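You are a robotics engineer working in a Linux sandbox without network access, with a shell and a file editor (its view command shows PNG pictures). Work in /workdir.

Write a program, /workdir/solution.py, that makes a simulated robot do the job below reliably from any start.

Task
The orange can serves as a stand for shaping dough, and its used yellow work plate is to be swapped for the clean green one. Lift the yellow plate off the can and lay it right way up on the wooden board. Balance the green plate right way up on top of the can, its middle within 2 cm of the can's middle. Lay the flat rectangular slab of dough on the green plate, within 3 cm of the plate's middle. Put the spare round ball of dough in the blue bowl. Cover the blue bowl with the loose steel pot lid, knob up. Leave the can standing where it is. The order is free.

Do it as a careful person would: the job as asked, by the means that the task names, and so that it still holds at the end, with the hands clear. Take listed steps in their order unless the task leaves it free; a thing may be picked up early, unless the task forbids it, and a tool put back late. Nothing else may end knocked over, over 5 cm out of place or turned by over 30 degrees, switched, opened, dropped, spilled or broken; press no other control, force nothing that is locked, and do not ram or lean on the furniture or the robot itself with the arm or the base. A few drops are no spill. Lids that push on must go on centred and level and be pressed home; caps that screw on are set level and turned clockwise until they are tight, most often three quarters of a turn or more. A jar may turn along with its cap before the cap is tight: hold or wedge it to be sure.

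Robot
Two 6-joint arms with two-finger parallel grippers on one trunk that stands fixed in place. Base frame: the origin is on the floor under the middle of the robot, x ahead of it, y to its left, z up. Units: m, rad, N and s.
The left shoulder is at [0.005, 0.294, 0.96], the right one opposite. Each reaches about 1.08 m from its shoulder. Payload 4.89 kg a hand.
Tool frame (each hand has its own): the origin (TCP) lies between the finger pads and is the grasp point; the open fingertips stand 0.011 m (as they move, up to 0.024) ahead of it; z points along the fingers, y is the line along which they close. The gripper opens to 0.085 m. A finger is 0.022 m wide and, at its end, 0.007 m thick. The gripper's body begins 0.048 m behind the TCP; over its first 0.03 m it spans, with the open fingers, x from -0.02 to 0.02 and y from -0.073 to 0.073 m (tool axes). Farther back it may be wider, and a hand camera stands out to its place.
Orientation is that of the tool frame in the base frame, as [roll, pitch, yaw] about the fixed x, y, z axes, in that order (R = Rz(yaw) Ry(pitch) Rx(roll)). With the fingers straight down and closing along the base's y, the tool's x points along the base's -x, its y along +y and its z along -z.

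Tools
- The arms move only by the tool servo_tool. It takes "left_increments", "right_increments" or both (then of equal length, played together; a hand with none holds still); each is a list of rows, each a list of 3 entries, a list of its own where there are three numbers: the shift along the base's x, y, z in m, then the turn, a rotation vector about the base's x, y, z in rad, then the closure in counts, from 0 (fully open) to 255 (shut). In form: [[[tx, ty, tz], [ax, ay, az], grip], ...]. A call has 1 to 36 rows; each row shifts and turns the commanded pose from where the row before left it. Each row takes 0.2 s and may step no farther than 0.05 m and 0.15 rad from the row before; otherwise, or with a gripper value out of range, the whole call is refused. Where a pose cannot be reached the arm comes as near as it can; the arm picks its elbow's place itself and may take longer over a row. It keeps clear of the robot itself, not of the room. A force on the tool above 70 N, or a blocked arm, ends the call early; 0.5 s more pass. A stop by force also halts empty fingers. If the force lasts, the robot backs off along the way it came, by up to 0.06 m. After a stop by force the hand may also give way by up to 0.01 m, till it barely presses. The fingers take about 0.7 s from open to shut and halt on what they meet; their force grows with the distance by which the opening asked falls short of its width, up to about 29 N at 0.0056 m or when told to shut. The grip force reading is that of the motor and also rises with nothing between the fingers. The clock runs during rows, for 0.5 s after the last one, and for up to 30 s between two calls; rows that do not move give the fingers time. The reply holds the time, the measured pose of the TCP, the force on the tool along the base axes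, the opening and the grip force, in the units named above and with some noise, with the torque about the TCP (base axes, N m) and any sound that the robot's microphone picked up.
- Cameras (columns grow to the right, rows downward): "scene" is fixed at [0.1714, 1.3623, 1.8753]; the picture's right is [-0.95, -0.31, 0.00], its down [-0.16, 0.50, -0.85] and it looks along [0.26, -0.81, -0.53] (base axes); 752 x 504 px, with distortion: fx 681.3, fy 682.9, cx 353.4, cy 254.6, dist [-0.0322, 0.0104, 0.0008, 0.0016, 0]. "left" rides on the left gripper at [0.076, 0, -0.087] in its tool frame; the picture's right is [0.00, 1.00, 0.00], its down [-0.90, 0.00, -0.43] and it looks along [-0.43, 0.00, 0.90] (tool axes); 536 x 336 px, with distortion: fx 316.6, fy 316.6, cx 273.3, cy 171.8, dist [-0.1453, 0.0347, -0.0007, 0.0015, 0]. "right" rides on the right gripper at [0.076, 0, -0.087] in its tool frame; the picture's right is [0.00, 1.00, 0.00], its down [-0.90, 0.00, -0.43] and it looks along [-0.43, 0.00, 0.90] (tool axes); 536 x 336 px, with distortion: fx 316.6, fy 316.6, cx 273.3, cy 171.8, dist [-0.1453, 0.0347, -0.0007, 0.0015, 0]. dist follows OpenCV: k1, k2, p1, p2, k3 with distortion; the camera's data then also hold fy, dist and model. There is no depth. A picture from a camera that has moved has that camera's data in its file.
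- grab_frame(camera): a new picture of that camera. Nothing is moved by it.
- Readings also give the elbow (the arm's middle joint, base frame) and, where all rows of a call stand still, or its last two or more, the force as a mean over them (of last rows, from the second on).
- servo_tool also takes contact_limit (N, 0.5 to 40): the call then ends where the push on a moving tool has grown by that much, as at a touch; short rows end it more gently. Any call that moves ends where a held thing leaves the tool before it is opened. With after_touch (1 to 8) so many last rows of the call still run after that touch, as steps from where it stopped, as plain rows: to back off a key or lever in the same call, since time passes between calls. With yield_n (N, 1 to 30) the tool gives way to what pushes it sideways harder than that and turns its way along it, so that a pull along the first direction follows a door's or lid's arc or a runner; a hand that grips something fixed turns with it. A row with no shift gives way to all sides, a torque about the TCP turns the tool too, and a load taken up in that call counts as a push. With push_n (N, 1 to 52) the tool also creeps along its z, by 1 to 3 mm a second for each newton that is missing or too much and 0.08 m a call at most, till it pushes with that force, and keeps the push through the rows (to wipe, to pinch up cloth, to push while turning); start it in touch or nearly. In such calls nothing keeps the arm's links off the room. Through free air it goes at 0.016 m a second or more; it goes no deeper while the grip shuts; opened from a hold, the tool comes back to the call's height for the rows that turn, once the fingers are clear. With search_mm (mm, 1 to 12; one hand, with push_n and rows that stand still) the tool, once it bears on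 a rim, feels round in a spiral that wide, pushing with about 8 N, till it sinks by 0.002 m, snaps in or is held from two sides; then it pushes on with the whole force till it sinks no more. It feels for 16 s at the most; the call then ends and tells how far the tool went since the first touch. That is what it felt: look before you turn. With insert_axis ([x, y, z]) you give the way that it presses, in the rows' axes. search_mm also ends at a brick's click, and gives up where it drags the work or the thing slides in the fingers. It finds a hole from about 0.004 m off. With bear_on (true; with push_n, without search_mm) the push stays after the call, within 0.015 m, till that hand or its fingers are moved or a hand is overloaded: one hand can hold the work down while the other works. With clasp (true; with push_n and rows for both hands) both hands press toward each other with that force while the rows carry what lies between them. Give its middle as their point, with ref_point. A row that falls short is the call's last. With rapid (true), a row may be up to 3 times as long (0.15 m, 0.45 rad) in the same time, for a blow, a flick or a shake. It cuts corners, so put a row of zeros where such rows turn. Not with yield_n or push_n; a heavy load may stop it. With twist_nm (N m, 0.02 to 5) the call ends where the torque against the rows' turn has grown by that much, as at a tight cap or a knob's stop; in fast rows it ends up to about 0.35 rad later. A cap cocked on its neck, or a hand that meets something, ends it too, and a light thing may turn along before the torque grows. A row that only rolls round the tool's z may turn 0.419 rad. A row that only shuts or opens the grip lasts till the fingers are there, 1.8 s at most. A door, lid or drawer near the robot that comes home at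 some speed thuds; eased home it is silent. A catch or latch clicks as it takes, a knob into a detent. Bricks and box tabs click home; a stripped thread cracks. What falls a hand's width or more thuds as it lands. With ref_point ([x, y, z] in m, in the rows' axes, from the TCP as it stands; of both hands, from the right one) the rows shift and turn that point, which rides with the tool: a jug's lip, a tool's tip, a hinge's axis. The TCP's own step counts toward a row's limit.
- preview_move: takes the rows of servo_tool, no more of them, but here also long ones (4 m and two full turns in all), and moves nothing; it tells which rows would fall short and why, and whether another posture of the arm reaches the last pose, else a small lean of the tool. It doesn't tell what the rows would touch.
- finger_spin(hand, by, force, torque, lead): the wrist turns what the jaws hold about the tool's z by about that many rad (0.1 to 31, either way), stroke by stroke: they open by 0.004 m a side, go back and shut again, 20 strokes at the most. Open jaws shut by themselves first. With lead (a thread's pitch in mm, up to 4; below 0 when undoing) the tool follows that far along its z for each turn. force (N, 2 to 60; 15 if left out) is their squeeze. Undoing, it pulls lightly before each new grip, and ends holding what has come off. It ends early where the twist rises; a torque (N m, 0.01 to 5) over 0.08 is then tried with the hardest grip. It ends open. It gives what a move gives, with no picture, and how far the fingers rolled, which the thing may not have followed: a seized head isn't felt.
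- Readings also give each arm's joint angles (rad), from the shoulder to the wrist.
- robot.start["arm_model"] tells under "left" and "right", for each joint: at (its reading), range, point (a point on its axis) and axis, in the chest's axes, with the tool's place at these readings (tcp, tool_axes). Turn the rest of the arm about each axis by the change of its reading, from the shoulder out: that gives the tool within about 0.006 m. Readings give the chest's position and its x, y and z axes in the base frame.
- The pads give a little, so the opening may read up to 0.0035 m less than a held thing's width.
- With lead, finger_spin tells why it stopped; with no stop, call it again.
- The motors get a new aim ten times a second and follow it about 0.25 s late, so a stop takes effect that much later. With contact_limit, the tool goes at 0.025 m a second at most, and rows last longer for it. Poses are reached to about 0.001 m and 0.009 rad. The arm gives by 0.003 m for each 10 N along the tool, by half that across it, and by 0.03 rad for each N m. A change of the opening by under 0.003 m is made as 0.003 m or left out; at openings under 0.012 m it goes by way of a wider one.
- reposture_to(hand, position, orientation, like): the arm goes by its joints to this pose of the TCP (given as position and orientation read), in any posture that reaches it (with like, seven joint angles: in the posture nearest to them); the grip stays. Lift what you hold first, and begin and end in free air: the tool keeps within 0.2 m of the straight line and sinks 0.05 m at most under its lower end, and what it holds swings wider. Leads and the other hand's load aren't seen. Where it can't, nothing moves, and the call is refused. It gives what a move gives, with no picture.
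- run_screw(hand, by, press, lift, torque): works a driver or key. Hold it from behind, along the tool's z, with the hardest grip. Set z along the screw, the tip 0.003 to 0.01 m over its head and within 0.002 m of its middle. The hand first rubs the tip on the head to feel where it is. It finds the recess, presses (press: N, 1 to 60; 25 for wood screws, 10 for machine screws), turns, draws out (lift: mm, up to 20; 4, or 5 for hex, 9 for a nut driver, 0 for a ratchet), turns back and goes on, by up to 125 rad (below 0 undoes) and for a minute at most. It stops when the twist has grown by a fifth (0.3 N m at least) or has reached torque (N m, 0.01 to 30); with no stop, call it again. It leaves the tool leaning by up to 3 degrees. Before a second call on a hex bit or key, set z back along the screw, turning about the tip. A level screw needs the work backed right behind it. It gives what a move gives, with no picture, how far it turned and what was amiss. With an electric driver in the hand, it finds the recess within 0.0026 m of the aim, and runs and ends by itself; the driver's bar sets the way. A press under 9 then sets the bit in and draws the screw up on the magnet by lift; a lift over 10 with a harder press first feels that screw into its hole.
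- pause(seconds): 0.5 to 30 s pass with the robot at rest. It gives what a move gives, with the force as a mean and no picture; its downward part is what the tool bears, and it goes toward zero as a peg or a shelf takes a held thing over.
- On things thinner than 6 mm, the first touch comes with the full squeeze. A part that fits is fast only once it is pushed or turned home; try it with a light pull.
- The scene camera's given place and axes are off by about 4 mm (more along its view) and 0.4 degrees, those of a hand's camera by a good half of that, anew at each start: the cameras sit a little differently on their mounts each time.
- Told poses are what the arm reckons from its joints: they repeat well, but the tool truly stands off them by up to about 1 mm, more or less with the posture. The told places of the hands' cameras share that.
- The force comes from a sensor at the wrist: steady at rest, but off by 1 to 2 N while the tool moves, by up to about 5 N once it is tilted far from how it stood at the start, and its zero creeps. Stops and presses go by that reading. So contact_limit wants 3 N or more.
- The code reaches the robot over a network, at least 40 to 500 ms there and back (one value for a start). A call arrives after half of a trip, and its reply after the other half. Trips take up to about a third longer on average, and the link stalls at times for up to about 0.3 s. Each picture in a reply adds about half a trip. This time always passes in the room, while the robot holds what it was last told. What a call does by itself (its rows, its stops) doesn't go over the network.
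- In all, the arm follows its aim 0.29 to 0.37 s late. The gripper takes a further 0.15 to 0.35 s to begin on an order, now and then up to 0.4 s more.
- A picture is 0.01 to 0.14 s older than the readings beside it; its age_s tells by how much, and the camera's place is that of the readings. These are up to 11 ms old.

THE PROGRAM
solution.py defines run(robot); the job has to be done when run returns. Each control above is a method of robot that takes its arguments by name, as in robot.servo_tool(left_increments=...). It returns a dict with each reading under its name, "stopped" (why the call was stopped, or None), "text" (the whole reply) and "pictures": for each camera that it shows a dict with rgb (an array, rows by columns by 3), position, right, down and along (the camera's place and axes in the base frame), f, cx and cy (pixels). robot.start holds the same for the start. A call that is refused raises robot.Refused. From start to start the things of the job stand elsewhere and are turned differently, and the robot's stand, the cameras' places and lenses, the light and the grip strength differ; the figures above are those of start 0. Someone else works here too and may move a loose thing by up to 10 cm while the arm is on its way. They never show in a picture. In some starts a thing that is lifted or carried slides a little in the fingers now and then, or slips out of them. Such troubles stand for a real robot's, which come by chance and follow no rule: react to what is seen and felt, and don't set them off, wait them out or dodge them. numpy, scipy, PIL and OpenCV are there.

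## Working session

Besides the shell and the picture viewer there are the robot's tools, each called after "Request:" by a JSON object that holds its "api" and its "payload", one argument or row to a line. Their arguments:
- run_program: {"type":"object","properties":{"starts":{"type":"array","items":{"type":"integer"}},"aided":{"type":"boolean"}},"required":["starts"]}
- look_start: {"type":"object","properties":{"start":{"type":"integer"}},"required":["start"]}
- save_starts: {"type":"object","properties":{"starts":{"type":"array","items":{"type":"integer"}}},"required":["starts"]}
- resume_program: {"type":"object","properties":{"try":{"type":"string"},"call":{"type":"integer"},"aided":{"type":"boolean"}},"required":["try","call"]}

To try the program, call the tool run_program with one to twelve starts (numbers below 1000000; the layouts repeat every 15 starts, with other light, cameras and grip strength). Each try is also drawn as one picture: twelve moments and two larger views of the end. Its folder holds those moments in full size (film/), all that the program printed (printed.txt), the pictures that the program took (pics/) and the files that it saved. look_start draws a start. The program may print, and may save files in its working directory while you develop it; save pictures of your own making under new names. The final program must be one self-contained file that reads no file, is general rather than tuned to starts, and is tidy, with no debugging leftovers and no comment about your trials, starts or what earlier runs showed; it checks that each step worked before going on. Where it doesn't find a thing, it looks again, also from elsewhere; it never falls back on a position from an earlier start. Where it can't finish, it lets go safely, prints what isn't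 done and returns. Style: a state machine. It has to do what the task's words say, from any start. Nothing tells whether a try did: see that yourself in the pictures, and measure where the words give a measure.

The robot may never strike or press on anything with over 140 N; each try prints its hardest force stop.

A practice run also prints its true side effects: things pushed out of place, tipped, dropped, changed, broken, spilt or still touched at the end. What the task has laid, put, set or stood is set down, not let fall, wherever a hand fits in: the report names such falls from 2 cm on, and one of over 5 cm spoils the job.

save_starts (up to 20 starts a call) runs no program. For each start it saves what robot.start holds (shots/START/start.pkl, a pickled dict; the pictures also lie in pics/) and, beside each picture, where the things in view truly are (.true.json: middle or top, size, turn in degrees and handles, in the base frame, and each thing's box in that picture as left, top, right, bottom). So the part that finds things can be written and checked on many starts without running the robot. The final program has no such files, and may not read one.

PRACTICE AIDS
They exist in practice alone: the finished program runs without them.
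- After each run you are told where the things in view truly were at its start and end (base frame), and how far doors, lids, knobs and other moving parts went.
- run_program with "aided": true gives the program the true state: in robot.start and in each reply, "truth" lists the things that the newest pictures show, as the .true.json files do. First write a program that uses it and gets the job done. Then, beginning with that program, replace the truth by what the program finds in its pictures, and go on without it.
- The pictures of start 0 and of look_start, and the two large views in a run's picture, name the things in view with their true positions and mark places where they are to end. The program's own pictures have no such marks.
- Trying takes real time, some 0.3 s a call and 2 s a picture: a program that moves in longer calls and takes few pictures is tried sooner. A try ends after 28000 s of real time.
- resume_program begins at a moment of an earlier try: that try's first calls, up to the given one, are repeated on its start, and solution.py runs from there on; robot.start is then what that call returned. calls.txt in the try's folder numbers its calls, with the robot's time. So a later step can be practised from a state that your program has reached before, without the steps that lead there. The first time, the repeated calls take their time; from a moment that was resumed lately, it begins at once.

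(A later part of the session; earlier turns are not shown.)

```bash
cd /workdir && cat dev/d_eyes.py
```

```text
# ---------------------------------------------------------------- pictures

COLOURS = {  # ranges of hue (degrees) and saturation once the picture's greys are neutral
    "yellow": (62, 105, 0.12, 1), "green": (115, 160, 0.06, 1), "can": (15, 42, 0.17, 1),
    "bowl": (-150, -95, 0.055, 1), "board": (40, 64, 0.10, 0.23), "slab": (48, 115, 0.028, 0.11),
}


def colour_maps(rgb):
    """For each thing a map of the pixels that have its colour, and maps of greyness, darkness and texture."""
    rgb = cv2.GaussianBlur(np.asarray(rgb, np.float32), (0, 0), 0.7) + 2
    sample = np.log(rgb[::4, ::4].reshape(-1, 3))
    sample, grey = sample[(sample.min(1) > np.log(55)) & (sample.max(1) < np.log(245))], np.full(3, np.log(140))
    for tolerance in (0.3, 0.12):
        neutral = sample[np.ptp(sample - grey, axis=1) < tolerance]
        if len(neutral) > 100:
            grey = np.median(neutral - neutral.mean(1, keepdims=True), axis=0) + np.median(neutral)
    red, green, blue = cv2.split(rgb / np.exp(grey).astype(np.float32))
    total = red + green + blue
    hue = np.degrees(np.arctan2(green - blue, red - green))
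    saturation = np.hypot(green - blue, red - green) / (total + 0.1)
    masks = {name: (hue > h0) & (hue < h1) & (saturation > s0) & (saturation < s1)
             for name, (h0, h1, s0, s1) in COLOURS.items()}
    masks["green"] &= total > 0.5
    masks["ball"] = masks["slab"] = masks["slab"] & (total > 0.9)
    masks["lid"] = (total < 1.7) & (saturation < 0.1)
    masks["grey"] = (total > 1.2) & (saturation < 0.04)
    maps = {name: mask.astype(np.float32) for name, mask in masks.items()}
    for name in PLATES:
        maps[name] = cv2.morphologyEx(maps[name], cv2.MORPH_CLOSE, np.ones((5, 5)))
    shade = -np.log(total / 3)
    return dict(maps, shade=shade, rough=cv2.morphologyEx(shade, cv2.MORPH_GRADIENT, np.ones((3, 3))))


class Picture:
    """One picture with its camera and the parts of the robot that may stand in front of it."""

    def __init__(self, camera, shot, mount, robot_spheres):
        self.camera, self.shot, self.maps = camera, shot, colour_maps(shot["rgb"])
        self.place(mount)
        self.robot = robot_spheres[np.linalg.norm(robot_spheres[:, :3] - self.eye, axis=1) > robot_spheres[:, 3] + 0.01]

    def place(self, mount):
        """Corrects the camera's told pose by the shift and turn of its mount, in its own axes."""
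        told = np.array([self.shot[axis] for axis in ("right", "down", "along")])
        self.eye = self.shot["position"] + mount[:3] @ told
        self.axes = told @ turn(mount[3:] @ told).T

    def grain(self, points):
        """The size of a pixel at points in the room."""
        return np.linalg.norm(points - self.eye, axis=-1) / self.shot["f"]

    def pixels(self, points):
        local = (points - self.eye) @ self.axes.T
        x, y = (np.clip(local[..., k] / np.maximum(local[..., 2], 1e-6), -2, 2) for k in (0, 1))
        k1, k2, p1, p2, _ = self.shot["dist"]
        r2 = np.minimum(x * x + y * y, 1.8)
        radial = 1 + r2 * (k1 + k2 * r2)
        column = self.shot["f"] * (x * radial + 2 * p1 * x * y + p2 * (r2 + 2 * x * x)) + self.shot["cx"]
        row = self.shot["fy"] * (y * radial + 2 * p2 * x * y + p1 * (r2 + 2 * y * y)) + self.shot["cy"]
        return column, row

    def read(self, name, points):
        """One of the maps at points in the room; NaN outside the picture."""
        return map_coordinates(self.maps[name], self.pixels(points)[::-1], order=1, cval=np.nan)

    def shows(self, points, things=()):
        """Which points are in the picture and hidden neither by the robot nor by one of the things."""
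        far = np.linalg.norm(self.eye - points, axis=-1)
        sight = (self.eye - points) / far[..., None]
        shown = np.isfinite(self.read("shade", points)) & (far > 0.06)
        offset = self.robot[:, None, :3] - points[shown]
        ahead = dot(offset, sight[shown])
        along = np.clip(ahead, 0, far[shown])
        shown[shown] = (dot(offset, offset) - 2 * along * ahead + along ** 2 > self.robot[:, 3:] ** 2).all(0)
        steps = np.concatenate([np.arange(0.002, 0.012, 0.002), np.arange(0.012, 0.36, 0.006)])[:, None]
        for thing in things:
            near = shown & (np.linalg.norm(np.cross(thing.p - points, sight), axis=-1) < 0.17)
            if near.any():
                rays = points[near] + np.minimum(steps, far[near])[..., None] * sight[near]
                shown[near] = (thing_distance(thing, rays) > np.minimum(0.3 * steps - 0.0025, 0.004)).all(0)
        return shown


def lattice(x, y, z):
    return np.stack(np.broadcast_arrays(x, y, z), -1)


def measure_room(pictures):
    """Finds the line where the counter ends above the orange cupboards, and its seam with the side wall."""
    x = np.arange(0.25, 0.75, 0.002)
    lines = lattice(x[:, None], np.linspace(-0.25, 0.5, 40), COUNTER_TOP - 0.026)
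    score = np.zeros(len(x))
    for picture in pictures:
        up = unit(np.cross(lines - picture.eye, [0, 1, 0])) * picture.grain(lines)[..., None]
        step = sum(picture.read("can", lines - k * up) * (1 - picture.read("can", lines + k * up))
                   * picture.read("grey", lines + 3 * k * up) for k in (1, 2, 4))
        score += np.where(picture.shows(lines), np.nan_to_num(step), 0).mean(1)
    front = x[np.argmax(score)]

    picture = min(pictures, key=lambda candidate: candidate.eye[1])
    y = np.arange(-0.75, -0.15, 0.002)
    lines = lattice(front + np.arange(0.04, 0.4, 0.005), y[:, None], COUNTER_TOP + UPSTAND_H)
    shade = np.where(picture.shows(lines), picture.read("shade", lines), np.nan)
    rough = np.abs(np.diff(shade, axis=1, append=np.nan))
    seam = sum(np.clip(shade - np.roll(shade, k, 0), low, high) for k, low, high in ((7, 0, 0.4), (3, 0, 0.2), (-4, -0.1, 0.1)))
    smooth_wall = np.exp(-sum(np.roll(rough, k, 0) for k in (7, 11, 15)) / 0.06)
    speckled_stone = np.minimum(sum(np.roll(rough, -k, 0) for k in (3, 6)) / 0.05, 1)
    return Room(float(front), float(y[np.argmax(np.nan_to_num(seam * smooth_wall * speckled_stone).mean(1))]))


# ---------------------------------------------------------------- outlines

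def rings(*profile):
    return np.vstack([radius * heading(np.arange(48) * np.pi / 24) + height * UP for radius, height in profile])


def rounded_box(size, radius):
    ball = unit([v for v in product((-1, 0, 1), repeat=3) if any(v)])
    corners = np.array(list(product((-1, 1), repeat=3))) * (size / 2 - radius) + size[2] / 2 * UP
    return (corners[:, None] + radius * ball).reshape(-1, 3)


SHAPES = {  # points whose hull has the outline of each thing's coloured part; of the lid, that is its knob
    **dict.fromkeys(PLATES, rings((PLATE_FOOT_R + 0.001, 0), (PLATE_R, PLATE_H - 0.004), (PLATE_R - 0.001, PLATE_H - 0.0015))),
    "can": rings((CAN_R - 0.0005, 0.004), (CAN_R - 0.0005, CAN_H - 0.003)),
    "bowl": rings((0.031, 0), (0.052, 0.015), (0.061, 0.032), (BOWL_R + 0.001, BOWL_H - 0.004), (BOWL_R, BOWL_H - 0.001)),
    "board": rounded_box(BOARD, 0.003),
    "lid": rings((KNOB_R - 0.0015, LID_H - KNOB_H - 0.001), (KNOB_R - 0.0015, LID_H - 0.0015)),
    "ball": rings((0.018, 0), (0.0255, 0.006), (BALL_R, 0.015), (0.026, 0.025), (0.018, 0.033), (0.008, BALL_H)),
    "slab": rounded_box(SLAB, 0.005),
}
OFF_COLOUR = {"can": ((0.05, 0.088), (0.106, 1)), "bowl": ((-1, 0.008),)}    # heights without a clean edge
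OUTLINE_POINTS = 60


def outline(thing, eye):
    """Evenly spaced points on a thing's outline as seen from a place, and their outward normals."""
    rays = thing.p + SHAPES[thing.name] @ thing.R.T - eye
    ahead = unit(rays.mean(0))
    flat = rays @ righting(ahead).T
    flat = flat[:, :2] / np.maximum(flat[:, 2:], 0.005)
    ring = cv2.convexHull(flat.astype(np.float32), returnPoints=False).ravel()
    ring = np.append(ring, ring[0])
    gone = np.concatenate([[0], np.cumsum(np.linalg.norm(np.diff(flat[ring], axis=0), axis=1))])
    index = np.interp((np.arange(OUTLINE_POINTS) + 0.5) / OUTLINE_POINTS * gone[-1], gone, np.arange(len(ring)))
    a, b = rays[ring[index.astype(int)]], rays[ring[index.astype(int) + 1]]
    normals = unit(np.cross(a, b))
    return eye + a + (index % 1)[:, None] * (b - a), -np.sign(normals @ ahead)[:, None] * normals


def find_edges(picture, name, points, normals, span):
    """How far out along each normal a thing's colour, or the knob's darkness, ends; NaN where it does not."""
    step = np.maximum(span / 8, 0.7 * picture.grain(points))
    samples = points + (np.arange(-11.5, 12)[:, None] * step)[..., None] * normals
    profile = 2.2 * picture.read("shade", samples) if name == "lid" else picture.read(name, samples)
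    windows = np.lib.stride_tricks.sliding_window_view(profile, 8, axis=0)
    contrast = np.nan_to_num(windows[..., :4].mean(-1) - windows[..., 4:].mean(-1))
    best = np.argmax(contrast - 0.02 * np.abs(np.arange(-8, 9))[:, None], axis=0), np.arange(len(points))
    drops = np.maximum(-np.diff(windows[best], axis=-1), 1e-6)
    return np.where(contrast[best] > 0.55, (best[0] - 8 + drops @ np.arange(-3, 4) / drops.sum(-1)) * step, np.nan)


def leverage(points, normals, origin):
    """How far each point moves along its normal for a small shift and turn about an origin."""
    return np.hstack([normals, np.cross(points - origin, normals)])


def freedom(shift, swing, pivot=0 * UP):
    """Covariance of a pose that may shift (m) and turn (rad) by so much about a point beside it."""
    spread = np.eye(6)
    spread[:3, 3:] = np.cross(np.eye(3), pivot)
    spread *= np.concatenate([np.broadcast_to(shift, 3), np.broadcast_to(swing, 3)])
    return spread @ spread.T


LYING = freedom((0.03, 0.03, 0.0007), (0.01, 0.01, 0.5))
ADRIFT = freedom((0.03, 0.03, 0.02), (0.3, 0.3, 0.5))
JITTER = freedom((0.0007, 0.0007, 0.0), (0.0, 0.0, 0.01))


@dataclass
class Sighting:
    """Where a thing's edges lie in one picture, measured from its outline at the pose that fits them."""
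    picture: Picture
    thing: Thing
    points: np.ndarray
    normals: np.ndarray
    out: np.ndarray
    in_view: float      # the share of the outline that nothing hides

    @property
    def matched(self):
        return len(self.out) / OUTLINE_POINTS

    @property
    def confirms(self):
        return self.matched > max(0.55 * self.in_view, 0.2)

    @property
    def refutes(self):
        return self.in_view > 0.45 and self.matched < 0.35 * self.in_view

    @property
    def roughness(self):
        return 0.0015 if self.thing.name == "ball" else 0.0005

    def noise(self):
        """Covariance of the edges' errors: their own, and a shift and a swelling of the whole outline."""
        grain = self.picture.grain(self.thing.p)
        shared = np.column_stack([self.normals, np.ones(len(self.out))]) * (self.roughness + 0.6 * grain)
        return shared @ shared.T + np.eye(len(self.out)) * (2 * self.roughness + 1.5 * grain) ** 2


def sight(picture, guess, others, leeway):
    """Draws a thing's outline onto its edges in one picture, starting from a guess."""
    thing, grain = guess, picture.grain(guess.p)
    leeway = leeway + freedom(0.0015 + grain, 0.01)
    tolerance = (0.003 if guess.name == "ball" else 0.0015) + 1.2 * grain
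    slopes = leverage(*outline(guess, picture.eye), guess.p)
    widest = min(2 * np.sqrt(dot(slopes @ leeway, slopes).max()), 0.02)
    for span in (*np.geomspace(widest, 0.003, 2 + int(widest / 0.005)), 0.003):
        points, normals = outline(thing, picture.eye)
        shown, heights = picture.shows(points, others), (points - thing.p) @ thing.R[:, 2]
        for low, high in OFF_COLOUR.get(thing.name, ()):
            shown &= (heights < low) | (heights > high)
        out = np.where(shown, find_edges(picture, thing.name, points, normals, span), np.nan)
        found = np.abs(out) < tolerance
        seen = Sighting(picture, thing, points[found], normals[found], out[found], shown.mean())
        found = np.isfinite(out)
        if found.sum() < 6:
            break
        slopes, out, change = leverage(points[found], normals[found], thing.p), out[found], np.zeros(6)
        for _ in range(4):
            weighted = leeway @ slopes.T / (2 * tolerance ** 2 * (1 + ((slopes @ change - out) / (0.5 * tolerance + span - 0.003)) ** 2))
            change = np.linalg.solve(weighted @ slopes + np.eye(6), weighted @ out - thing.minus(guess))
        thing = thing.plus(change)
    return seen


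def evidence(sightings):
    """How strongly sightings speak for a pose: found outline counts for it, missing outline against it."""
    return sum(s.matched - 1.2 * (s.in_view - s.matched) for s in sightings)


# ---------------------------------------------------------------- keeping track

SEATS = {  # support: (how far from its middle it bears a thing, the height at which it does)
    "board": (0.12, dict.fromkeys((*PLATES, *DOUGH, "lid"), BOARD[2])),
    "can": (CAN_R, dict.fromkeys((*PLATES, *DOUGH), CAN_H)),
    "bowl": (0.04, {**dict.fromkeys(PLATES, 0.053), **dict.fromkeys(DOUGH, 0.006), "lid": BOWL_H + 0.001}),
    **dict.fromkeys(PLATES, (0.06, dict.fromkeys(DOUGH, 0.009))),
}
LEAST_EVIDENCE = 0.18
SLIPS = np.array([(0, 0, 0), (0.2, 0, 0), (-0.2, 0, 0), *((0, angle, 0) for angle in (0.3, -0.3, 0.6, -0.6, 0.9, -0.9))])
MOUNTS = {"left": freedom(0.002, 0.0035), "right": freedom(0.002, 0.0035), "scene": freedom(0.005, 0.007)}
SLOTS = {key: slice(6 * k, 6 * k + 6) for k, key in enumerate((*MOUNTS, *SHAPES))}


def seat(support, name):
    """The place for the middle of a thing's underside in the middle of a support."""
    return support.at(SEATS[support.name][1][name])


def levelled(thing, height):
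    return Thing(thing.name, np.array([*thing.p[:2], height]), righting(thing.R[:, 2]) @ thing.R)


class Eyes:
    """A Kalman filter over the poses of the things and the errors of the cameras' mounts."""

    def __init__(self, rig):
        self.rig = rig
        self.things = {}        # last known poses
        self.doubted = set()    # things that have since been missed there
        self.seen = set()       # things that the newest look has confirmed
        self.carried = {}       # things that move with a hand, in its tool frame; the held one first
        self.carrier = None
        self.unseen = {}        # for each missing thing, the places that no picture has shown since
        self.mounts = {camera: np.zeros(6) for camera in MOUNTS}
        self.covariance = block_diag(*MOUNTS.values(), *[LYING] * len(SHAPES))
        self.pictures = self.develop(rig.reading["pictures"])
        self.room = measure_room(self.pictures)

    def knows(self, name):
        return name in self.things and name not in self.doubted

    def others(self, name):
        return [thing for thing in self.things.values() if thing.name != name and (self.knows(thing.name) or thing.name in self.carried)]

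    def develop(self, shots):
        robot = np.vstack([self.rig.hull(hand, fingers=True) for hand in HANDS])
        return [Picture(camera, shot, self.mounts[camera], robot) for camera, shot in shots.items()]

    def look(self, *cameras):
        self.pictures = self.develop({camera: self.rig.picture(camera) for camera in cameras})
        self.update()

    def expect(self, thing, leeway):
        """Forgets what was known of a thing, and expects it near a pose."""
        slot = SLOTS[thing.name]
        self.things[thing.name] = thing
        self.covariance[slot] = self.covariance[:, slot] = 0
        self.covariance[slot, slot] = leeway

    def settled(self, thing):
        """A thing laid level on whatever lies under it."""
        heights = [seat(other, thing.name)[2] for other in self.others(thing.name) if self.bears(other, thing.name, thing.p)]
        height = max((z for z in heights if z < thing.p[2] + 0.015), default=COUNTER_TOP)
        return levelled(thing, height)

    @staticmethod
    def bears(support, name, points):
        reach, heights = SEATS.get(support.name, (0, {}))
        return (name in heights) & (np.linalg.norm((points - support.p)[..., :2], axis=-1) < reach)

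    def surprise(self, seen):
        """The slopes, misses and covariance of sightings of one thing against what is believed."""
        thing, slopes, misses = self.things[seen[0].thing.name], [], []
        for s in seen:
            rows, own = np.zeros((len(s.out), len(self.covariance))), leverage(s.points, s.normals, s.thing.p)
            rows[:, SLOTS[thing.name]] = own
            rows[:, SLOTS[s.picture.camera]] = -leverage(s.points, s.normals, s.picture.eye) @ block_diag(*[s.picture.axes.T] * 2)
            slopes.append(rows)
            misses.append(s.out - own @ thing.minus(s.thing))
        slopes = np.vstack(slopes)
        return slopes, np.concatenate(misses), slopes @ self.covariance @ slopes.T + block_diag(*(s.noise() for s in seen))

    def is_surprising(self, sighting):
        _, misses, spread = self.surprise([sighting])
        return np.mean(misses ** 2 / np.diag(spread)) > 2.5

    def absorb(self, seen):
        slopes, misses, spread = self.surprise(seen)
        gain = np.linalg.solve(spread, slopes @ self.covariance).T
        change = gain @ misses
        self.covariance -= gain @ spread @ gain.T
        for camera in MOUNTS:
            self.mounts[camera] += change[SLOTS[camera]]
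        for name, thing in self.things.items():
            self.things[name] = thing.plus(change[SLOTS[name]])
        for picture in self.pictures:
            picture.place(self.mounts[picture.camera])
        self.doubted.discard(seen[0].thing.name)
        self.seen.add(seen[0].thing.name)

    def sightings(self, guess, leeway):
        return [sight(picture, guess, self.others(guess.name), leeway) for picture in self.pictures]

    def track(self, name):
        """Follows a thing from where it was last. Returns the evidence that a search has to beat, or None."""
        slot = SLOTS[name]
        self.covariance[slot, slot] += JITTER
        seen = self.sightings(self.things[name], self.covariance[slot, slot])
        lead = max(seen, key=lambda s: s.in_view ** 2 / s.picture.grain(s.thing.p))
        if lead.confirms and lead.matched > 0.45 and self.is_surprising(lead):
            self.expect(self.things[name], self.covariance[slot, slot] + 0.1 * LYING)
        good = [s for s in seen if s.confirms and not self.is_surprising(s)]
        if good and not lead.refutes:
            self.absorb(good)
        elif lead.refutes and lead.picture.camera != "scene":
            self.doubted.add(name)
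        if lead.in_view > 0.4 and lead.matched < 0.65 * lead.in_view:
            return max(evidence(seen), 0) + 2 * LEAST_EVIDENCE
        return None

    def track_carried(self, name):
        """Finds how a thing lies in the hand, where it may have slid, swung or drooped."""
        p, R = self.rig.pose(self.carrier)
        hold, finds = self.carried[name], []
        for slip in SLIPS if name != "lid" else SLIPS[:1]:
            guess = absolute(hold, p, R @ turn(slip))
            leeway = freedom(0.004, 0.03 if name == "lid" else 0.12, p - guess.p)
            seen = self.sightings(guess, leeway)
            finds.append((evidence(seen) - 0.2 * np.linalg.norm(slip), guess, leeway, seen))
            if sum(s.matched for s in seen) > 0.8 * sum(s.in_view for s in seen) - 0.05:
                break
        score, guess, leeway, seen = max(finds, key=lambda find: find[0])
        good = [s for s in seen if s.confirms]
        if good and score > 0:
            self.expect(guess, leeway)
            self.absorb(good)
            self.carried[name] = relative(self.things[name], p, R)
        elif any(s.refutes for s in seen):
            self.doubted.add(name)

    def places(self, name, spacing=0.012):
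        """Points on the counter and on the other things at which a thing could lie."""
        counter = (self.room.corner + lattice(np.arange(0.02, 0.5, spacing)[:, None], np.arange(0.04, 0.86, spacing), 0)).reshape(-1, 3)
        found = [counter]
        for support, (_, heights) in SEATS.items():
            if name in heights and self.knows(support):
                above = counter[self.bears(self.things[support], name, counter)]
                found.append(lattice(above[:, 0], above[:, 1], seat(self.things[support], name)[2]))
            elif name in heights and name in PLATES:
                found.append(counter + heights[name] * UP)
        return np.vstack(found)

    def is_vacant(self, name, places):
        """Whether no other thing is where the middle of this one would be."""
        middles = places + SHAPES[name][:, 2].max() / 2 * UP
        return reduce(np.minimum, (thing_distance(other, middles) for other in self.others(name)), np.ones(places.shape[:-1])) > 0.002

    def guesses(self, name, count=5):
        """Poses at which the pictures show much of a thing's colour, and little of it around."""
        middle = (SHAPES[name][:, 2].min() + SHAPES[name][:, 2].max()) / 2 * UP
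        rim = outline(Thing(name, 0 * UP, np.eye(3)), 10 * UP)[0][::5]
        body = np.vstack([middle + 0.75 * (rim - middle), middle + 0.35 * (rim[::2] - middle)])
        halo = rim + 0.014 * unit(rim * [1, 1, 0])
        places = self.places(name)
        places = places[sum(np.nan_to_num(picture.read(name, places[:, None] + body[::2])).sum(1) for picture in self.pictures) > 1]
        places = places[self.is_vacant(name, places)]
        turns = turn(np.radians(np.arange(0, 180, 20 if name in ("board", "slab") else 180))[:, None] * UP)
        score = np.zeros((len(places), len(turns)))
        for picture, (points, weight) in product(self.pictures, ((body, 1.0), (halo, -0.7))):
            score += weight * np.nan_to_num(picture.read(name, places[:, None, None] + points @ turns.transpose(0, 2, 1))).mean(-1)
        found = []
        while len(found) < count and score.max(initial=0) > 0.15:
            i, k = np.unravel_index(np.argmax(score), score.shape)
            score[np.linalg.norm(places - places[i], axis=1) < 0.015] = 0
            found.append(Thing(name, places[i], turns[k]))
        return found

    def is_plausible(self, thing, seen):
        """Rules out poses inside other things, dough that is only a glow, and a knob without a lid."""
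        if (thing.p + SHAPES[thing.name] @ thing.R.T)[:, 2].min() < COUNTER_TOP - 0.005 or not self.is_vacant(thing.name, thing.p):
            return False
        if thing.name in DOUGH:
            inside, outside = (seen.picture.read("shade", seen.points + k * seen.normals) for k in (-0.007, 0.007))
            return np.mean(inside < outside - 0.1) > 0.5
        if thing.name == "lid":
            disc = thing.p + rings((0.045, 0.013), (0.07, 0.008)) @ thing.R.T
            smooth = seen.picture.read("rough", disc[seen.picture.shows(disc, self.others("lid"))]) < 0.05
            return smooth.sum() > max(0.55 * len(smooth), 20)
        return True

    def search(self, name, bar):
        """Seeks a thing all over the newest pictures, lying level or anyhow, with evidence that beats the bar."""
        guesses = self.guesses(name) + ([self.things[name]] if name in self.things else [])
        guesses += [Thing(name, lattice(*rider.p[:2], COUNTER_TOP), np.eye(3)) for rider in self.others(name)
                    if name in ("can", "bowl") and rider.name in (*PLATES, "lid") and rider.p[2] > COUNTER_TOP + 0.04]
        best = None
        for (leeway, handicap), guess in product(((LYING, 0.0), (ADRIFT, 0.3)), guesses):
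            lead = max(self.sightings(guess, leeway), key=lambda s: evidence([s]))
            thing = lead.thing if handicap else levelled(lead.thing, guess.p[2])
            if lead.matched < max(0.7 * lead.in_view, 0.2) or not self.is_plausible(thing, lead):
                continue
            seen = self.sightings(thing, leeway if handicap else 0.01 * LYING)
            good = [s for s in seen if s.confirms]
            score = evidence(seen) - handicap * len(good)
            if good and score > bar:
                best, bar = (thing, leeway, good), score
        if best:
            log('    found', name, best[0].p.round(3), 'adrift' if best[1] is ADRIFT else '', round(bar, 2), [(s.picture.camera[0], round(s.matched, 2), round(float(s.in_view), 2)) for s in best[2]])  # DEV
            self.expect(*best[:2])
            self.absorb(best[2])

    def is_mistaken(self, name, rival):
        """Whether the shape of the other piece of dough fits this one clearly better."""
        thing, others = self.things[name], [other for other in self.others(name) if other.name != rival]
        own = max(self.sightings(thing, JITTER), key=lambda s: s.in_view / s.picture.grain(thing.p))
        guesses = (Thing(rival, thing.p, turn(k * np.pi / 4 * UP)) for k in range(4))
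        return (0.7 < own.in_view > own.matched + 0.1
                and any(evidence([sight(own.picture, guess, others, LYING)]) > evidence([own]) + 0.15 for guess in guesses))

    def update(self):
        self.seen = set()
        for name, hold in self.carried.items():
            self.expect(absolute(hold, *self.rig.pose(self.carrier)), ADRIFT)
        for name in self.carried:
            self.track_carried(name)
        loose = [name for name in SHAPES if name not in self.carried]
        bars = {name: self.track(name) for name in loose if name in self.things}
        for name in loose:
            if bars.get(name) or not self.knows(name):
                self.search(name, bars.get(name) or LEAST_EVIDENCE)
        for name, rival in (DOUGH, DOUGH[::-1]):
            if name in self.seen and not self.carried.keys() & set(DOUGH) and self.is_mistaken(name, rival):
                log('    mistaken', name)  # DEV
                self.things.pop(name), self.things.pop(rival, None)
                self.seen -= set(DOUGH)
                self.search(rival, LEAST_EVIDENCE)
                self.search(name, LEAST_EVIDENCE)
        self.unseen = {name: self.still_unseen(name) for name in loose if not self.knows(name)}

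    def still_unseen(self, name):
        places = self.unseen[name] if name in self.unseen else self.places(name, 0.02)
        places = places[self.is_vacant(name, places) & (places[:, 0] < self.room.front + 0.42)]
        for picture in self.pictures:
            if picture.camera != "scene":
                places = places[~picture.shows(places + 0.01 * UP, self.others(name)) | (picture.grain(places) > 0.002)]
        return places

    def hiding_place(self, name):
        """The middle of the largest patch not yet seen, the more likely the nearer to where the thing was."""
        places = self.unseen.get(name, ())
        if len(places) == 0:
            places = self.places(name, 0.04)
        apart = np.linalg.norm(places[:, None] - places, axis=-1)
        last = self.things[name].p if name in self.things else self.room.corner + [0.2, 0.35, 0]
        best = np.argmax((apart < 0.045).sum(1) * np.exp(-np.linalg.norm(places - last, axis=1) / 0.1))
        self.unseen[name] = places[apart[best] > 0.03]
        return places[best]

    def take_up(self, hand, held, riders):
        """Notes that a thing, and what lies on it, moves with a hand from now on."""
        base = self.things[held.name]
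        self.carrier = hand
        self.carried = {held.name: held}
        for name in riders:
            self.carried[name] = absolute(relative(self.things[name], base.p, base.R), held.p, held.R)

    def let_go(self):
        """Expects the carried things to rest below where they were last, until a picture shows them."""
        carried, self.carried = self.carried, {}
        for name, hold in carried.items():
            self.expect(self.settled(absolute(hold, *self.rig.pose(self.carrier))), 0.04 * LYING + freedom(0.001, 0.01))
            self.doubted.discard(name)
        self.doubted.update(carried)
```

```bash
cd /workdir && cat dev/b_kin.py
```

```text
# ---------------------------------------------------------------- arms and clearance

def fingertip(width):
    """How far the fingertips stand ahead of the TCP at an opening."""
    return np.sqrt(0.0575 ** 2 - (width / 2 - 0.0055) ** 2) - 0.0331


def hand_spheres(width):
    """Spheres (x, y, z, r) that cover the fingers and then the rest of the hand."""
    half, tip = width / 2, fingertip(width)
    swing = np.arccos((half - 0.0055) / 0.0575) - np.radians(50)
    knuckle = np.array([0.0306 + 0.0317 * np.cos(swing - 0.12), -0.083 + 0.0317 * np.sin(swing - 0.12)])
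    joint = np.array([half + 0.0257, tip - 0.0505])
    pads = [(x, s * (half + 0.0035), tip - back, 0.0035) for s in (1, -1)
            for x in (-0.008, 0.0, 0.008) for back in (0.003, 0.012, 0.022)]
    links = [(half + 0.009, tip - 0.035, 0.007), (half + 0.014, tip - 0.045, 0.009),
             (*joint, 0.008), (*(joint + knuckle) / 2, 0.008), (*knuckle, 0.010)]
    body = [(x, s * y, z, r) for s in (1, -1) for x in (-0.011, 0.011) for y, z, r in links]
    body += [(0, y, -0.068, 0.021) for y in (-0.022, 0, 0.022)]
    body += [(0, 0, z, 0.042) for z in (-0.11, -0.14, -0.17, -0.205, -0.242, -0.27)]
    body += [(-0.043, y, z, 0.019) for y in (-0.012, 0.012) for z in (-0.09, -0.11)]
    body += [(0.083, y, -0.102, 0.022) for y in (-0.012, 0.012)] + [(0.055, 0, -0.115, 0.012)]
    return np.array(pads), np.array(body)


UPPER_ARM = 5    # spheres on the upper arm


class Arm:
    """Closed-form kinematics of one arm in its elbow-up posture, for batches of poses."""

    def __init__(self, hand, model, chest):
        point, axis = np.array(model["point"]), np.array(model["axis"])
        self.hand = hand
        self.side = 1 if hand == "left" else -1
        self.base = point[0] + chest
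        self.limits = np.delete(np.array(model["range"]), 2, axis=0)
        across = unit(axis[1])

        def in_plane(v):
            return float(np.linalg.norm(v - (v @ across) * across))

        self.upper = in_plane(point[3] - point[1])
        self.fore = in_plane(point[4] - point[3])
        self.offset = abs((point[5] - point[0]) @ across)
        self.wrist = float((point[6] - point[5]) @ unit(axis[5]) * self.side)
        self.tool = float((model["tcp"] - point[5]) @ np.array(model["tool_axes"][2]))

    def joints(self, p, R):
        """Joint angles for TCP poses, and how much reach (m) each has to spare."""
        x, z = R[..., 0], R[..., 2]
        d = p - self.tool * z - self.base
        span = np.maximum(np.hypot(d[..., 0], d[..., 1]), self.offset + 1e-6)
        azimuth = np.arctan2(d[..., 1], d[..., 0]) + self.side * np.arcsin(self.offset / span)
        out, across = heading(azimuth), heading(azimuth + np.pi / 2)
        pitch = np.arctan2(-z[..., 2], dot(z, out))
        link = np.sin(pitch)[..., None] * out + np.cos(pitch)[..., None] * UP
        d = d - self.wrist * link
        ahead, high = dot(d, out), d[..., 2]
        reach = np.hypot(ahead, high)
        elbow = np.arccos(np.clip((reach ** 2 - self.upper ** 2 - self.fore ** 2)
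                                  / (2 * self.upper * self.fore), -1, 1))
        shoulder = np.arctan2(ahead, high) - np.arctan2(self.fore * np.sin(elbow),
                                                        self.upper + self.fore * np.cos(elbow))
        q = np.stack([-self.side * azimuth, shoulder, elbow, shoulder + elbow - pitch + np.pi / 2,
                      np.arccos(np.clip(-self.side * dot(z, across), -1, 1)),
                      np.arctan2(self.side * dot(z, np.cross(link, x)), -dot(link, x))], -1)
        return q, self.upper + self.fore - reach

    def chain(self, q):
        """Elbow and wrist in the arm's plane, the wrist's link, and the plane's inward normal."""
        azimuth = -self.side * q[..., 0]
        out = heading(azimuth)

        def leaning(angle):
            return np.sin(angle)[..., None] * out + np.cos(angle)[..., None] * UP

        elbow = self.base + self.upper * leaning(q[..., 1])
        wrist = elbow + self.fore * leaning(q[..., 1] + q[..., 2])
        link = leaning(q[..., 1] + q[..., 2] - q[..., 3] + np.pi / 2)
        return elbow, wrist, link, -self.side * heading(azimuth + np.pi / 2)

    def pose(self, q):
        _, wrist, link, inward = self.chain(q)
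        bend, roll = q[..., 4:5], q[..., 5:6]
        z = np.sin(bend) * self.side * np.cross(link, inward) + np.cos(bend) * inward
        x = -np.cos(roll) * link + self.side * np.sin(roll) * np.cross(z, link)
        p = wrist + self.offset * inward + self.wrist * link + self.tool * z
        return p, np.stack([x, np.cross(z, x), z], -1)

    def hull(self, p, R, width, fingers=False):
        """Spheres (x, y, z, r) that cover the whole arm and hand at one pose, with or without the pads."""
        centres, radii = self.spheres(self.joints(p, R)[0])
        pads, hand = hand_spheres(width)
        if fingers:
            hand = np.vstack([hand, pads + [0, 0, 0, 0.002]])
        return np.vstack([np.column_stack([centres, radii]), np.column_stack([p + hand[:, :3] @ R.T, hand[:, 3]])])

    def spheres(self, q):
        """Centres and radii of spheres on the upper arm, elbow, forearm and wrist."""
        elbow, wrist, link, inward = self.chain(q)
        bend = wrist + self.offset * inward
        parts = [(self.base + t * (elbow - self.base) + 0.138 * inward, 0.062) for t in np.linspace(0, 1, UPPER_ARM)]
        parts += [(elbow + t * inward, 0.06) for t in (0.02, 0.08)]
        parts += [(elbow + t * (wrist - elbow) + 0.007 * inward, 0.042) for t in np.linspace(0.12, 1, 10)]
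        parts += [(wrist + t * inward, 0.043) for t in (-0.015, 0.05, 0.09)]
        parts += [(bend + t * link, 0.043) for t in (-0.02, 0.015, 0.055)]
        return np.stack([c for c, _ in parts], -2), np.array([r for _, r in parts])

    def ease(self, q, spare):
        """Above zero where a posture is clear of stretch, joint limits and a straight wrist."""
        to_limit = np.minimum(q - self.limits[:, 0], self.limits[:, 1] - q).min(-1) - 0.07
        return np.minimum.reduce([3 * (spare - 0.005), 0.3 * to_limit, 0.2 * (np.sin(q[..., 4]) - 0.35)])


def box_distance(points, low, high):
    sides = [np.maximum(a - points[..., k], points[..., k] - b) for k, (a, b) in enumerate(zip(low, high))]
    return np.sqrt(sum(np.maximum(side, 0) ** 2 for side in sides)) + np.minimum(reduce(np.maximum, sides), 0)


def line_distance(points, corners):
    """Distance from points to a polyline."""
    squared = np.inf
    for a, b in zip(corners, corners[1:]):
        offset, span = points - np.asarray(a), np.subtract(b, a)
        offset -= np.clip(offset @ span / (span @ span), 0, 1)[..., None] * span
        squared = np.minimum(squared, dot(offset, offset))
    return np.sqrt(squared)


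def sphere_distance(points, centres, radii):
    squared = (dot(points, points)[..., None] - 2 * points @ np.swapaxes(centres, -1, -2)
               + dot(centres, centres)[..., None, :])
    return (np.sqrt(np.maximum(squared, 0)) - radii).min(-1)


PROFILES = {  # polylines (radius, height) of turned shapes, and half their wall
    "plate": ([(0, 0.003), (PLATE_FOOT_R, 0.003), (PLATE_R - 0.002, PLATE_H - 0.002)], 0.0025),
    "bowl": ([(0, 0.003), (BOWL_FOOT_R, 0.003), (0.05, 0.014), (0.059, 0.031), (BOWL_R - 0.002, BOWL_H - 0.003)], 0.003),
    "lid": ([(LID_R - 0.002, 0.002), (0, 0.021), (0, 0.04), (KNOB_R - 0.004, 0.04)], 0.004),
}


def thing_distance(thing, points):
    local = (points - thing.p) @ thing.R
    if thing.name in ("board", "slab"):
        size = BOARD if thing.name == "board" else SLAB
        return box_distance(local, size * [-0.5, -0.5, 0], size * [0.5, 0.5, 1])
    section = np.stack([np.hypot(local[..., 0], local[..., 1]), local[..., 2]], -1)
    if thing.name == "can":
        return box_distance(section, (-CAN_R, 0), (CAN_R, CAN_H))
    if thing.name == "ball":
        core = BALL_R - BALL_H / 2
        return box_distance(section, (-core, BALL_H / 2), (core, BALL_H / 2)) - BALL_H / 2
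    line, wall = PROFILES["plate" if thing.name in PLATES else thing.name]
    return line_distance(section, line) - wall


def thing_spheres(name):
    """Spheres that cover a carried thing, in its own frame."""
    def ring(radius, height, r, n):
        return [(*(radius * heading(a)[:2]), height, r) for a in np.arange(n) * 2 * np.pi / n]

    if name in PLATES:
        return np.array(ring(PLATE_R - 0.004, PLATE_H - 0.004, 0.004, 28) + ring(0.064, 0.012, 0.004, 16)
                        + ring(PLATE_FOOT_R - 0.004, 0.004, 0.004, 10))
    if name == "lid":
        return np.array(ring(LID_R - 0.004, 0.004, 0.004, 28) + ring(0.05, 0.012, 0.004, 12))
    if name == "slab":
        return np.array([(x, y, 0.009, 0.009) for x in np.linspace(-0.032, 0.032, 5) for y in (-0.017, 0.017)])
    return np.array(ring(BALL_R - BALL_H / 2, BALL_H / 2, BALL_H / 2, 4))


# Fixed furniture and clutter as boxes (low, high), measured from the corner in which the
# counter's front edge meets the side wall.
FAR = 3.0
COUNTER = ((0, -FAR, -FAR), (FAR, FAR, 0))
FITTINGS = (
    ((-0.045, -FAR, -FAR), (0.01, FAR, -0.05)),     # cupboard handles
    ((-0.005, -FAR, -FAR), (FAR, 0, FAR)),          # side wall and oven tower
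    ((0.02, -FAR, -FAR), (FAR, 0.022, UPSTAND_H)),
    ((-0.085, -FAR, -0.1), (0, -0.03, 0.33)),       # oven handle and what hangs on it
    ((0.095, -FAR, 0.24), (0.44, 0.05, 0.55)),      # strainers
    ((0.485, 0.10, 0.19), (FAR, 0.80, 0.42)),       # utensils at the back
    ((0.58, -FAR, -FAR), (FAR, FAR, FAR)),          # back wall
    ((0.10, 0.79, -FAR), (FAR, FAR, 0.012)),        # hob
    ((0.10, 0.825, -FAR), (FAR, FAR, 0.05)),        # pan supports
    ((0.33, 0.80, -FAR), (FAR, FAR, 0.32)),         # kettles
    ((0.10, -FAR, 0.66), (FAR, FAR, FAR)),          # wall cupboards and hood
)
CLUTTER = (  # a radius and the line that it is swept along
    (0.085, (0.507, 0.416, 0.04), (0.507, 0.416, 0.06)),        # jar
    (0.056, (0.507, 0.416, 0.06), (0.507, 0.416, 0.14)),
    (0.056, (0.493, 0.250, 0.0), (0.493, 0.250, 0.13)),         # pot of wooden spoons
    (0.030, (0.45, 0.24, 0.16), (0.388, 0.232, 0.272)),
    (0.010, (0.486, 0.422, 0.328), (0.416, 0.374, 0.338), (0.43, 0.336, 0.272), (0.48, 0.29, 0.17)),
    (0.062, (0.478, 0.665, 0.0), (0.478, 0.665, 0.115)),        # caddy and its spatulas
    (0.006, (0.44, 0.601, 0.231), (0.416, 0.571, 0.286), (0.353, 0.561, 0.257), (0.377, 0.582, 0.197),
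     (0.417, 0.608, 0.193), (0.47, 0.655, 0.13)),
    (0.010, (0.44, 0.665, 0.15), (0.369, 0.677, 0.252), (0.359, 0.739, 0.237), (0.44, 0.70, 0.15)),
)
TRUNK = (((-0.3, -0.7, 0), (0.19, 0.7, 0.80)), ((-0.3, -0.1, 0), (0.03, 0.1, 1.8)))


class Space:
    """What one arm has to keep clear of: the room, the things and the other arm."""

    def __init__(self, arm, room, things, other):
        self.arm, self.room, self.things, self.other = arm, room, list(things), other

    def without(self, *names):
        return Space(self.arm, self.room, [t for t in self.things if t.name not in names], self.other)

    def distance(self, points, exempt=0, touch=()):
        """Distance from points (..., n, 3) to the nearest fitting or thing.

        The first `exempt` points ignore what is named in `touch`, which may include "counter".
        """
        local = points - self.room.corner
        fixed = [box_distance(local, low, high) for low, high in FITTINGS]
        fixed += [line_distance(local, line) - radius for radius, *line in CLUTTER]
        named = {thing.name: thing_distance(thing, points) for thing in self.things}
        named["counter"] = box_distance(local, *COUNTER)
        for name in named.keys() & set(touch):
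            named[name][..., :exempt] = FAR
        return np.minimum.reduce(fixed + list(named.values()))

    def robot_distance(self, points):
        d = np.minimum(*(box_distance(points, low, high) for low, high in TRUNK))
        return np.minimum(d, sphere_distance(points, self.other[:, :3], self.other[:, 3]) - 0.02)

    def clearance(self, p, R, width, load=None, touch=()):
        """The least gap (m) at each pose; below zero where it collides or is out of reach.

        `load` holds spheres of a carried thing in the tool frame. The finger pads and the
        load may touch what is named in `touch`.
        """
        q, spare = self.arm.joints(p, R)
        gap = self.arm.ease(q, spare)
        live = gap > 0
        p, R, q = p[live], R[live], q[live]
        pads, body = hand_spheres(width)
        if load is not None:
            pads = np.vstack([pads, load])
        hand = np.vstack([pads, body])
        links, link_radii = self.arm.spheres(q)
        points = np.concatenate([p[:, None] + hand[:, :3] @ R.transpose(0, 2, 1), links[:, ::-1]], 1)
        radii = np.concatenate([hand[:, 3], link_radii[::-1] + 0.008])
        moving, outer = slice(0, -UPPER_ARM - 2, 2), slice(0, len(hand), 2)
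        gaps = [self.distance(points, len(pads), touch) - radii,
                self.robot_distance(points[:, moving]) - radii[moving],
                sphere_distance(points[:, outer], links[:, :3], link_radii[:3]) - radii[outer] - 0.018]
        gap[live] = np.minimum.reduce([gap[live]] + [g.min(-1) for g in gaps])
        return gap
```

Request:
{"api": "run_program", "payload": {
  "starts": [0,2],
  "aided": true
}}

```text
start 0: the program ran to its end; ended at 311 s after 194 calls; force stops 0; side effects: dough ball was dropped, not set down; dough ball was let fall 9 cm into its place; picture: runs/013_start0/film.png
truly, at the start (base frame, m): fruit plate middle [0.63, 0.03, 1.026], turned -90.0 degrees; wooden board middle [0.561, 0.227, 0.908], turned -95.0 degrees; bread plate middle [0.6, -0.2, 0.964], turned -90.0 degrees; peach can middle [0.63, 0.03, 0.957], turned -90.0 degrees; dough slab middle [0.753, -0.23, 0.909], turned 95.0 degrees; dough ball middle [0.807, -0.077, 0.917], turned -91.0 degrees; soup bowl middle [0.6, -0.2, 0.931], turned -90.0 degrees; pot lid middle [0.795, 0.09, 0.922], turned -90.0 degrees; strainer middle [0.65, -0.373, 1.291], turned -90.0 degrees; silicone pot grip middle [0.4, -0.493, 1.051], turned -90.0 degrees; silicone pot grip middle [0.4, -0.576, 1.051], turned -90.0 degrees; microwave door middle [0.378, -0.636, 1.391], turned to 0.0 degrees (shut 0.0, open 100.0); tea strainer middle [0.82, -0.385, 1.279], turned -90.0 degrees; spatula middle [0.883, 0.236, 1.039], turned -126.0 degrees
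truly, at the end (base frame, m): fruit plate middle [0.56, 0.226, 0.927], turned -65.0 degrees; wooden board middle [0.561, 0.227, 0.908], turned -95.0 degrees; bread plate middle [0.629, 0.03, 1.026], turned -100.0 degrees; peach can middle [0.63, 0.03, 0.957], turned -90.0 degrees; dough slab middle [0.63, 0.03, 1.033], turned 17.0 degrees; soup bowl middle [0.6, -0.2, 0.931], turned -90.0 degrees; pot lid middle [0.6, -0.199, 0.984], turned -166.0 degrees; oven function knob middle [0.441, -0.528, 1.18], turned to 0.0 degrees (shut 0.0, open 120.0); strainer middle [0.65, -0.373, 1.291], turned -90.0 degrees; silicone pot grip middle [0.4, -0.493, 1.051], turned -90.0 degrees; silicone pot grip middle [0.4, -0.576, 1.051], turned -90.0 degrees
truly, parts that move: microwave door turns from 0 (shut) to 100 (open) degrees: 0 at the start, 0 to 0 on the way, 0 at the end; oven function knob turns from 0 (shut) to 120 (open) degrees: 0 at the start, 0 to 0 on the way, 0 at the end; front right gas knob turns from 0 (shut) to 180 (open) degrees: 0 at the start, 0 to 0 on the way, 0 at the end; back right gas knob turns from 0 (shut) to 180 (open) degrees: 0 at the start, 0 to 0 on the way, 0 at the end; kettle whistle turns from 0 (shut) to 70 (open) degrees: -0 at the start, -0 to -0 on the way, -0 at the end; back middle gas knob turns from 0 (shut) to 180 (open) degrees: 0 at the start, 0 to 0 on the way, 0 at the end; utensil unit top drawer slides from 0 (shut) to 430 (open) mm: 0 at the start, 0 to 0 on the way, 0 at the end; oven door turns from 0 (shut) to 88 (open) degrees: -0 at the start, -0 to -0 on the way, -0 at the end
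Setback in lift: stopped in row 4 (left hand): the held thing left the tool; the commanded pose is now the measured one
Setback in carry: the ball has slipped out
Not done: put the ball of dough in the bowl.
Not done: cover the bowl with the lid.

start 2: the program ran to its end; ended at 509 s after 337 calls; force stops 0; side effects: none; picture: runs/013_start2/film.png
truly, at the start (base frame, m): fruit plate middle [0.73, -0.02, 1.026], turned -90.0 degrees; wooden board middle [0.71, 0.2, 0.908], turned 0.0 degrees; bread plate middle [0.7, -0.25, 0.964], turned -90.0 degrees; peach can middle [0.73, -0.02, 0.957], turned -90.0 degrees; dough slab middle [0.793, -0.122, 0.909], turned -155.0 degrees; dough ball middle [0.907, -0.127, 0.917], turned -91.0 degrees; soup bowl middle [0.7, -0.25, 0.931], turned -90.0 degrees; pot lid middle [0.895, 0.04, 0.922], turned -90.0 degrees; strainer middle [0.75, -0.423, 1.291], turned -90.0 degrees; silicone pot grip middle [0.5, -0.543, 1.051], turned -90.0 degrees; silicone pot grip middle [0.5, -0.626, 1.051], turned -90.0 degrees; tea strainer middle [0.92, -0.435, 1.279], turned -90.0 degrees
truly, at the end (base frame, m): fruit plate middle [0.708, 0.203, 0.927], turned -53.0 degrees; wooden board middle [0.709, 0.201, 0.908], turned 0.0 degrees; bread plate middle [0.729, -0.019, 1.026], turned -11.0 degrees; peach can middle [0.73, -0.018, 0.957], turned -90.0 degrees; dough slab middle [0.719, -0.191, 0.927], turned -10.0 degrees; soup bowl middle [0.698, -0.258, 0.931], turned -94.0 degrees; pot lid middle [0.701, -0.253, 0.984], turned -90.0 degrees; silicone pot grip middle [0.5, -0.543, 1.051], turned -90.0 degrees; oven function knob middle [0.541, -0.578, 1.18], turned to 0.0 degrees (shut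 0.0, open 120.0)
truly, parts that move: oven function knob turns from 0 (shut) to 120 (open) degrees: 0 at the start, 0 to 0 on the way, 0 at the end; utensil unit top drawer slides from 0 (shut) to 430 (open) mm: 0 at the start, 0 to 0 on the way, 0 at the end; kettle whistle turns from 0 (shut) to 70 (open) degrees: -0 at the start, -0 to -0 on the way, -0 at the end; oven door turns from 0 (shut) to 88 (open) degrees: -0 at the start, -0 to -0 on the way, -0 at the end; utensil unit second drawer slides from 0 (shut) to 430 (open) mm: 0 at the start, 0 to 0 on the way, 0 at the end
Setback in carry: the slab does not stay over its place
Setback in carry: the slab does not stay over its place
Setback in carry: stopped in row 5 (right hand): the held thing left the tool; the commanded pose is now the measured one
Not done: lay the slab of dough on the green plate.
Not done: put the ball of dough in the bowl.
```

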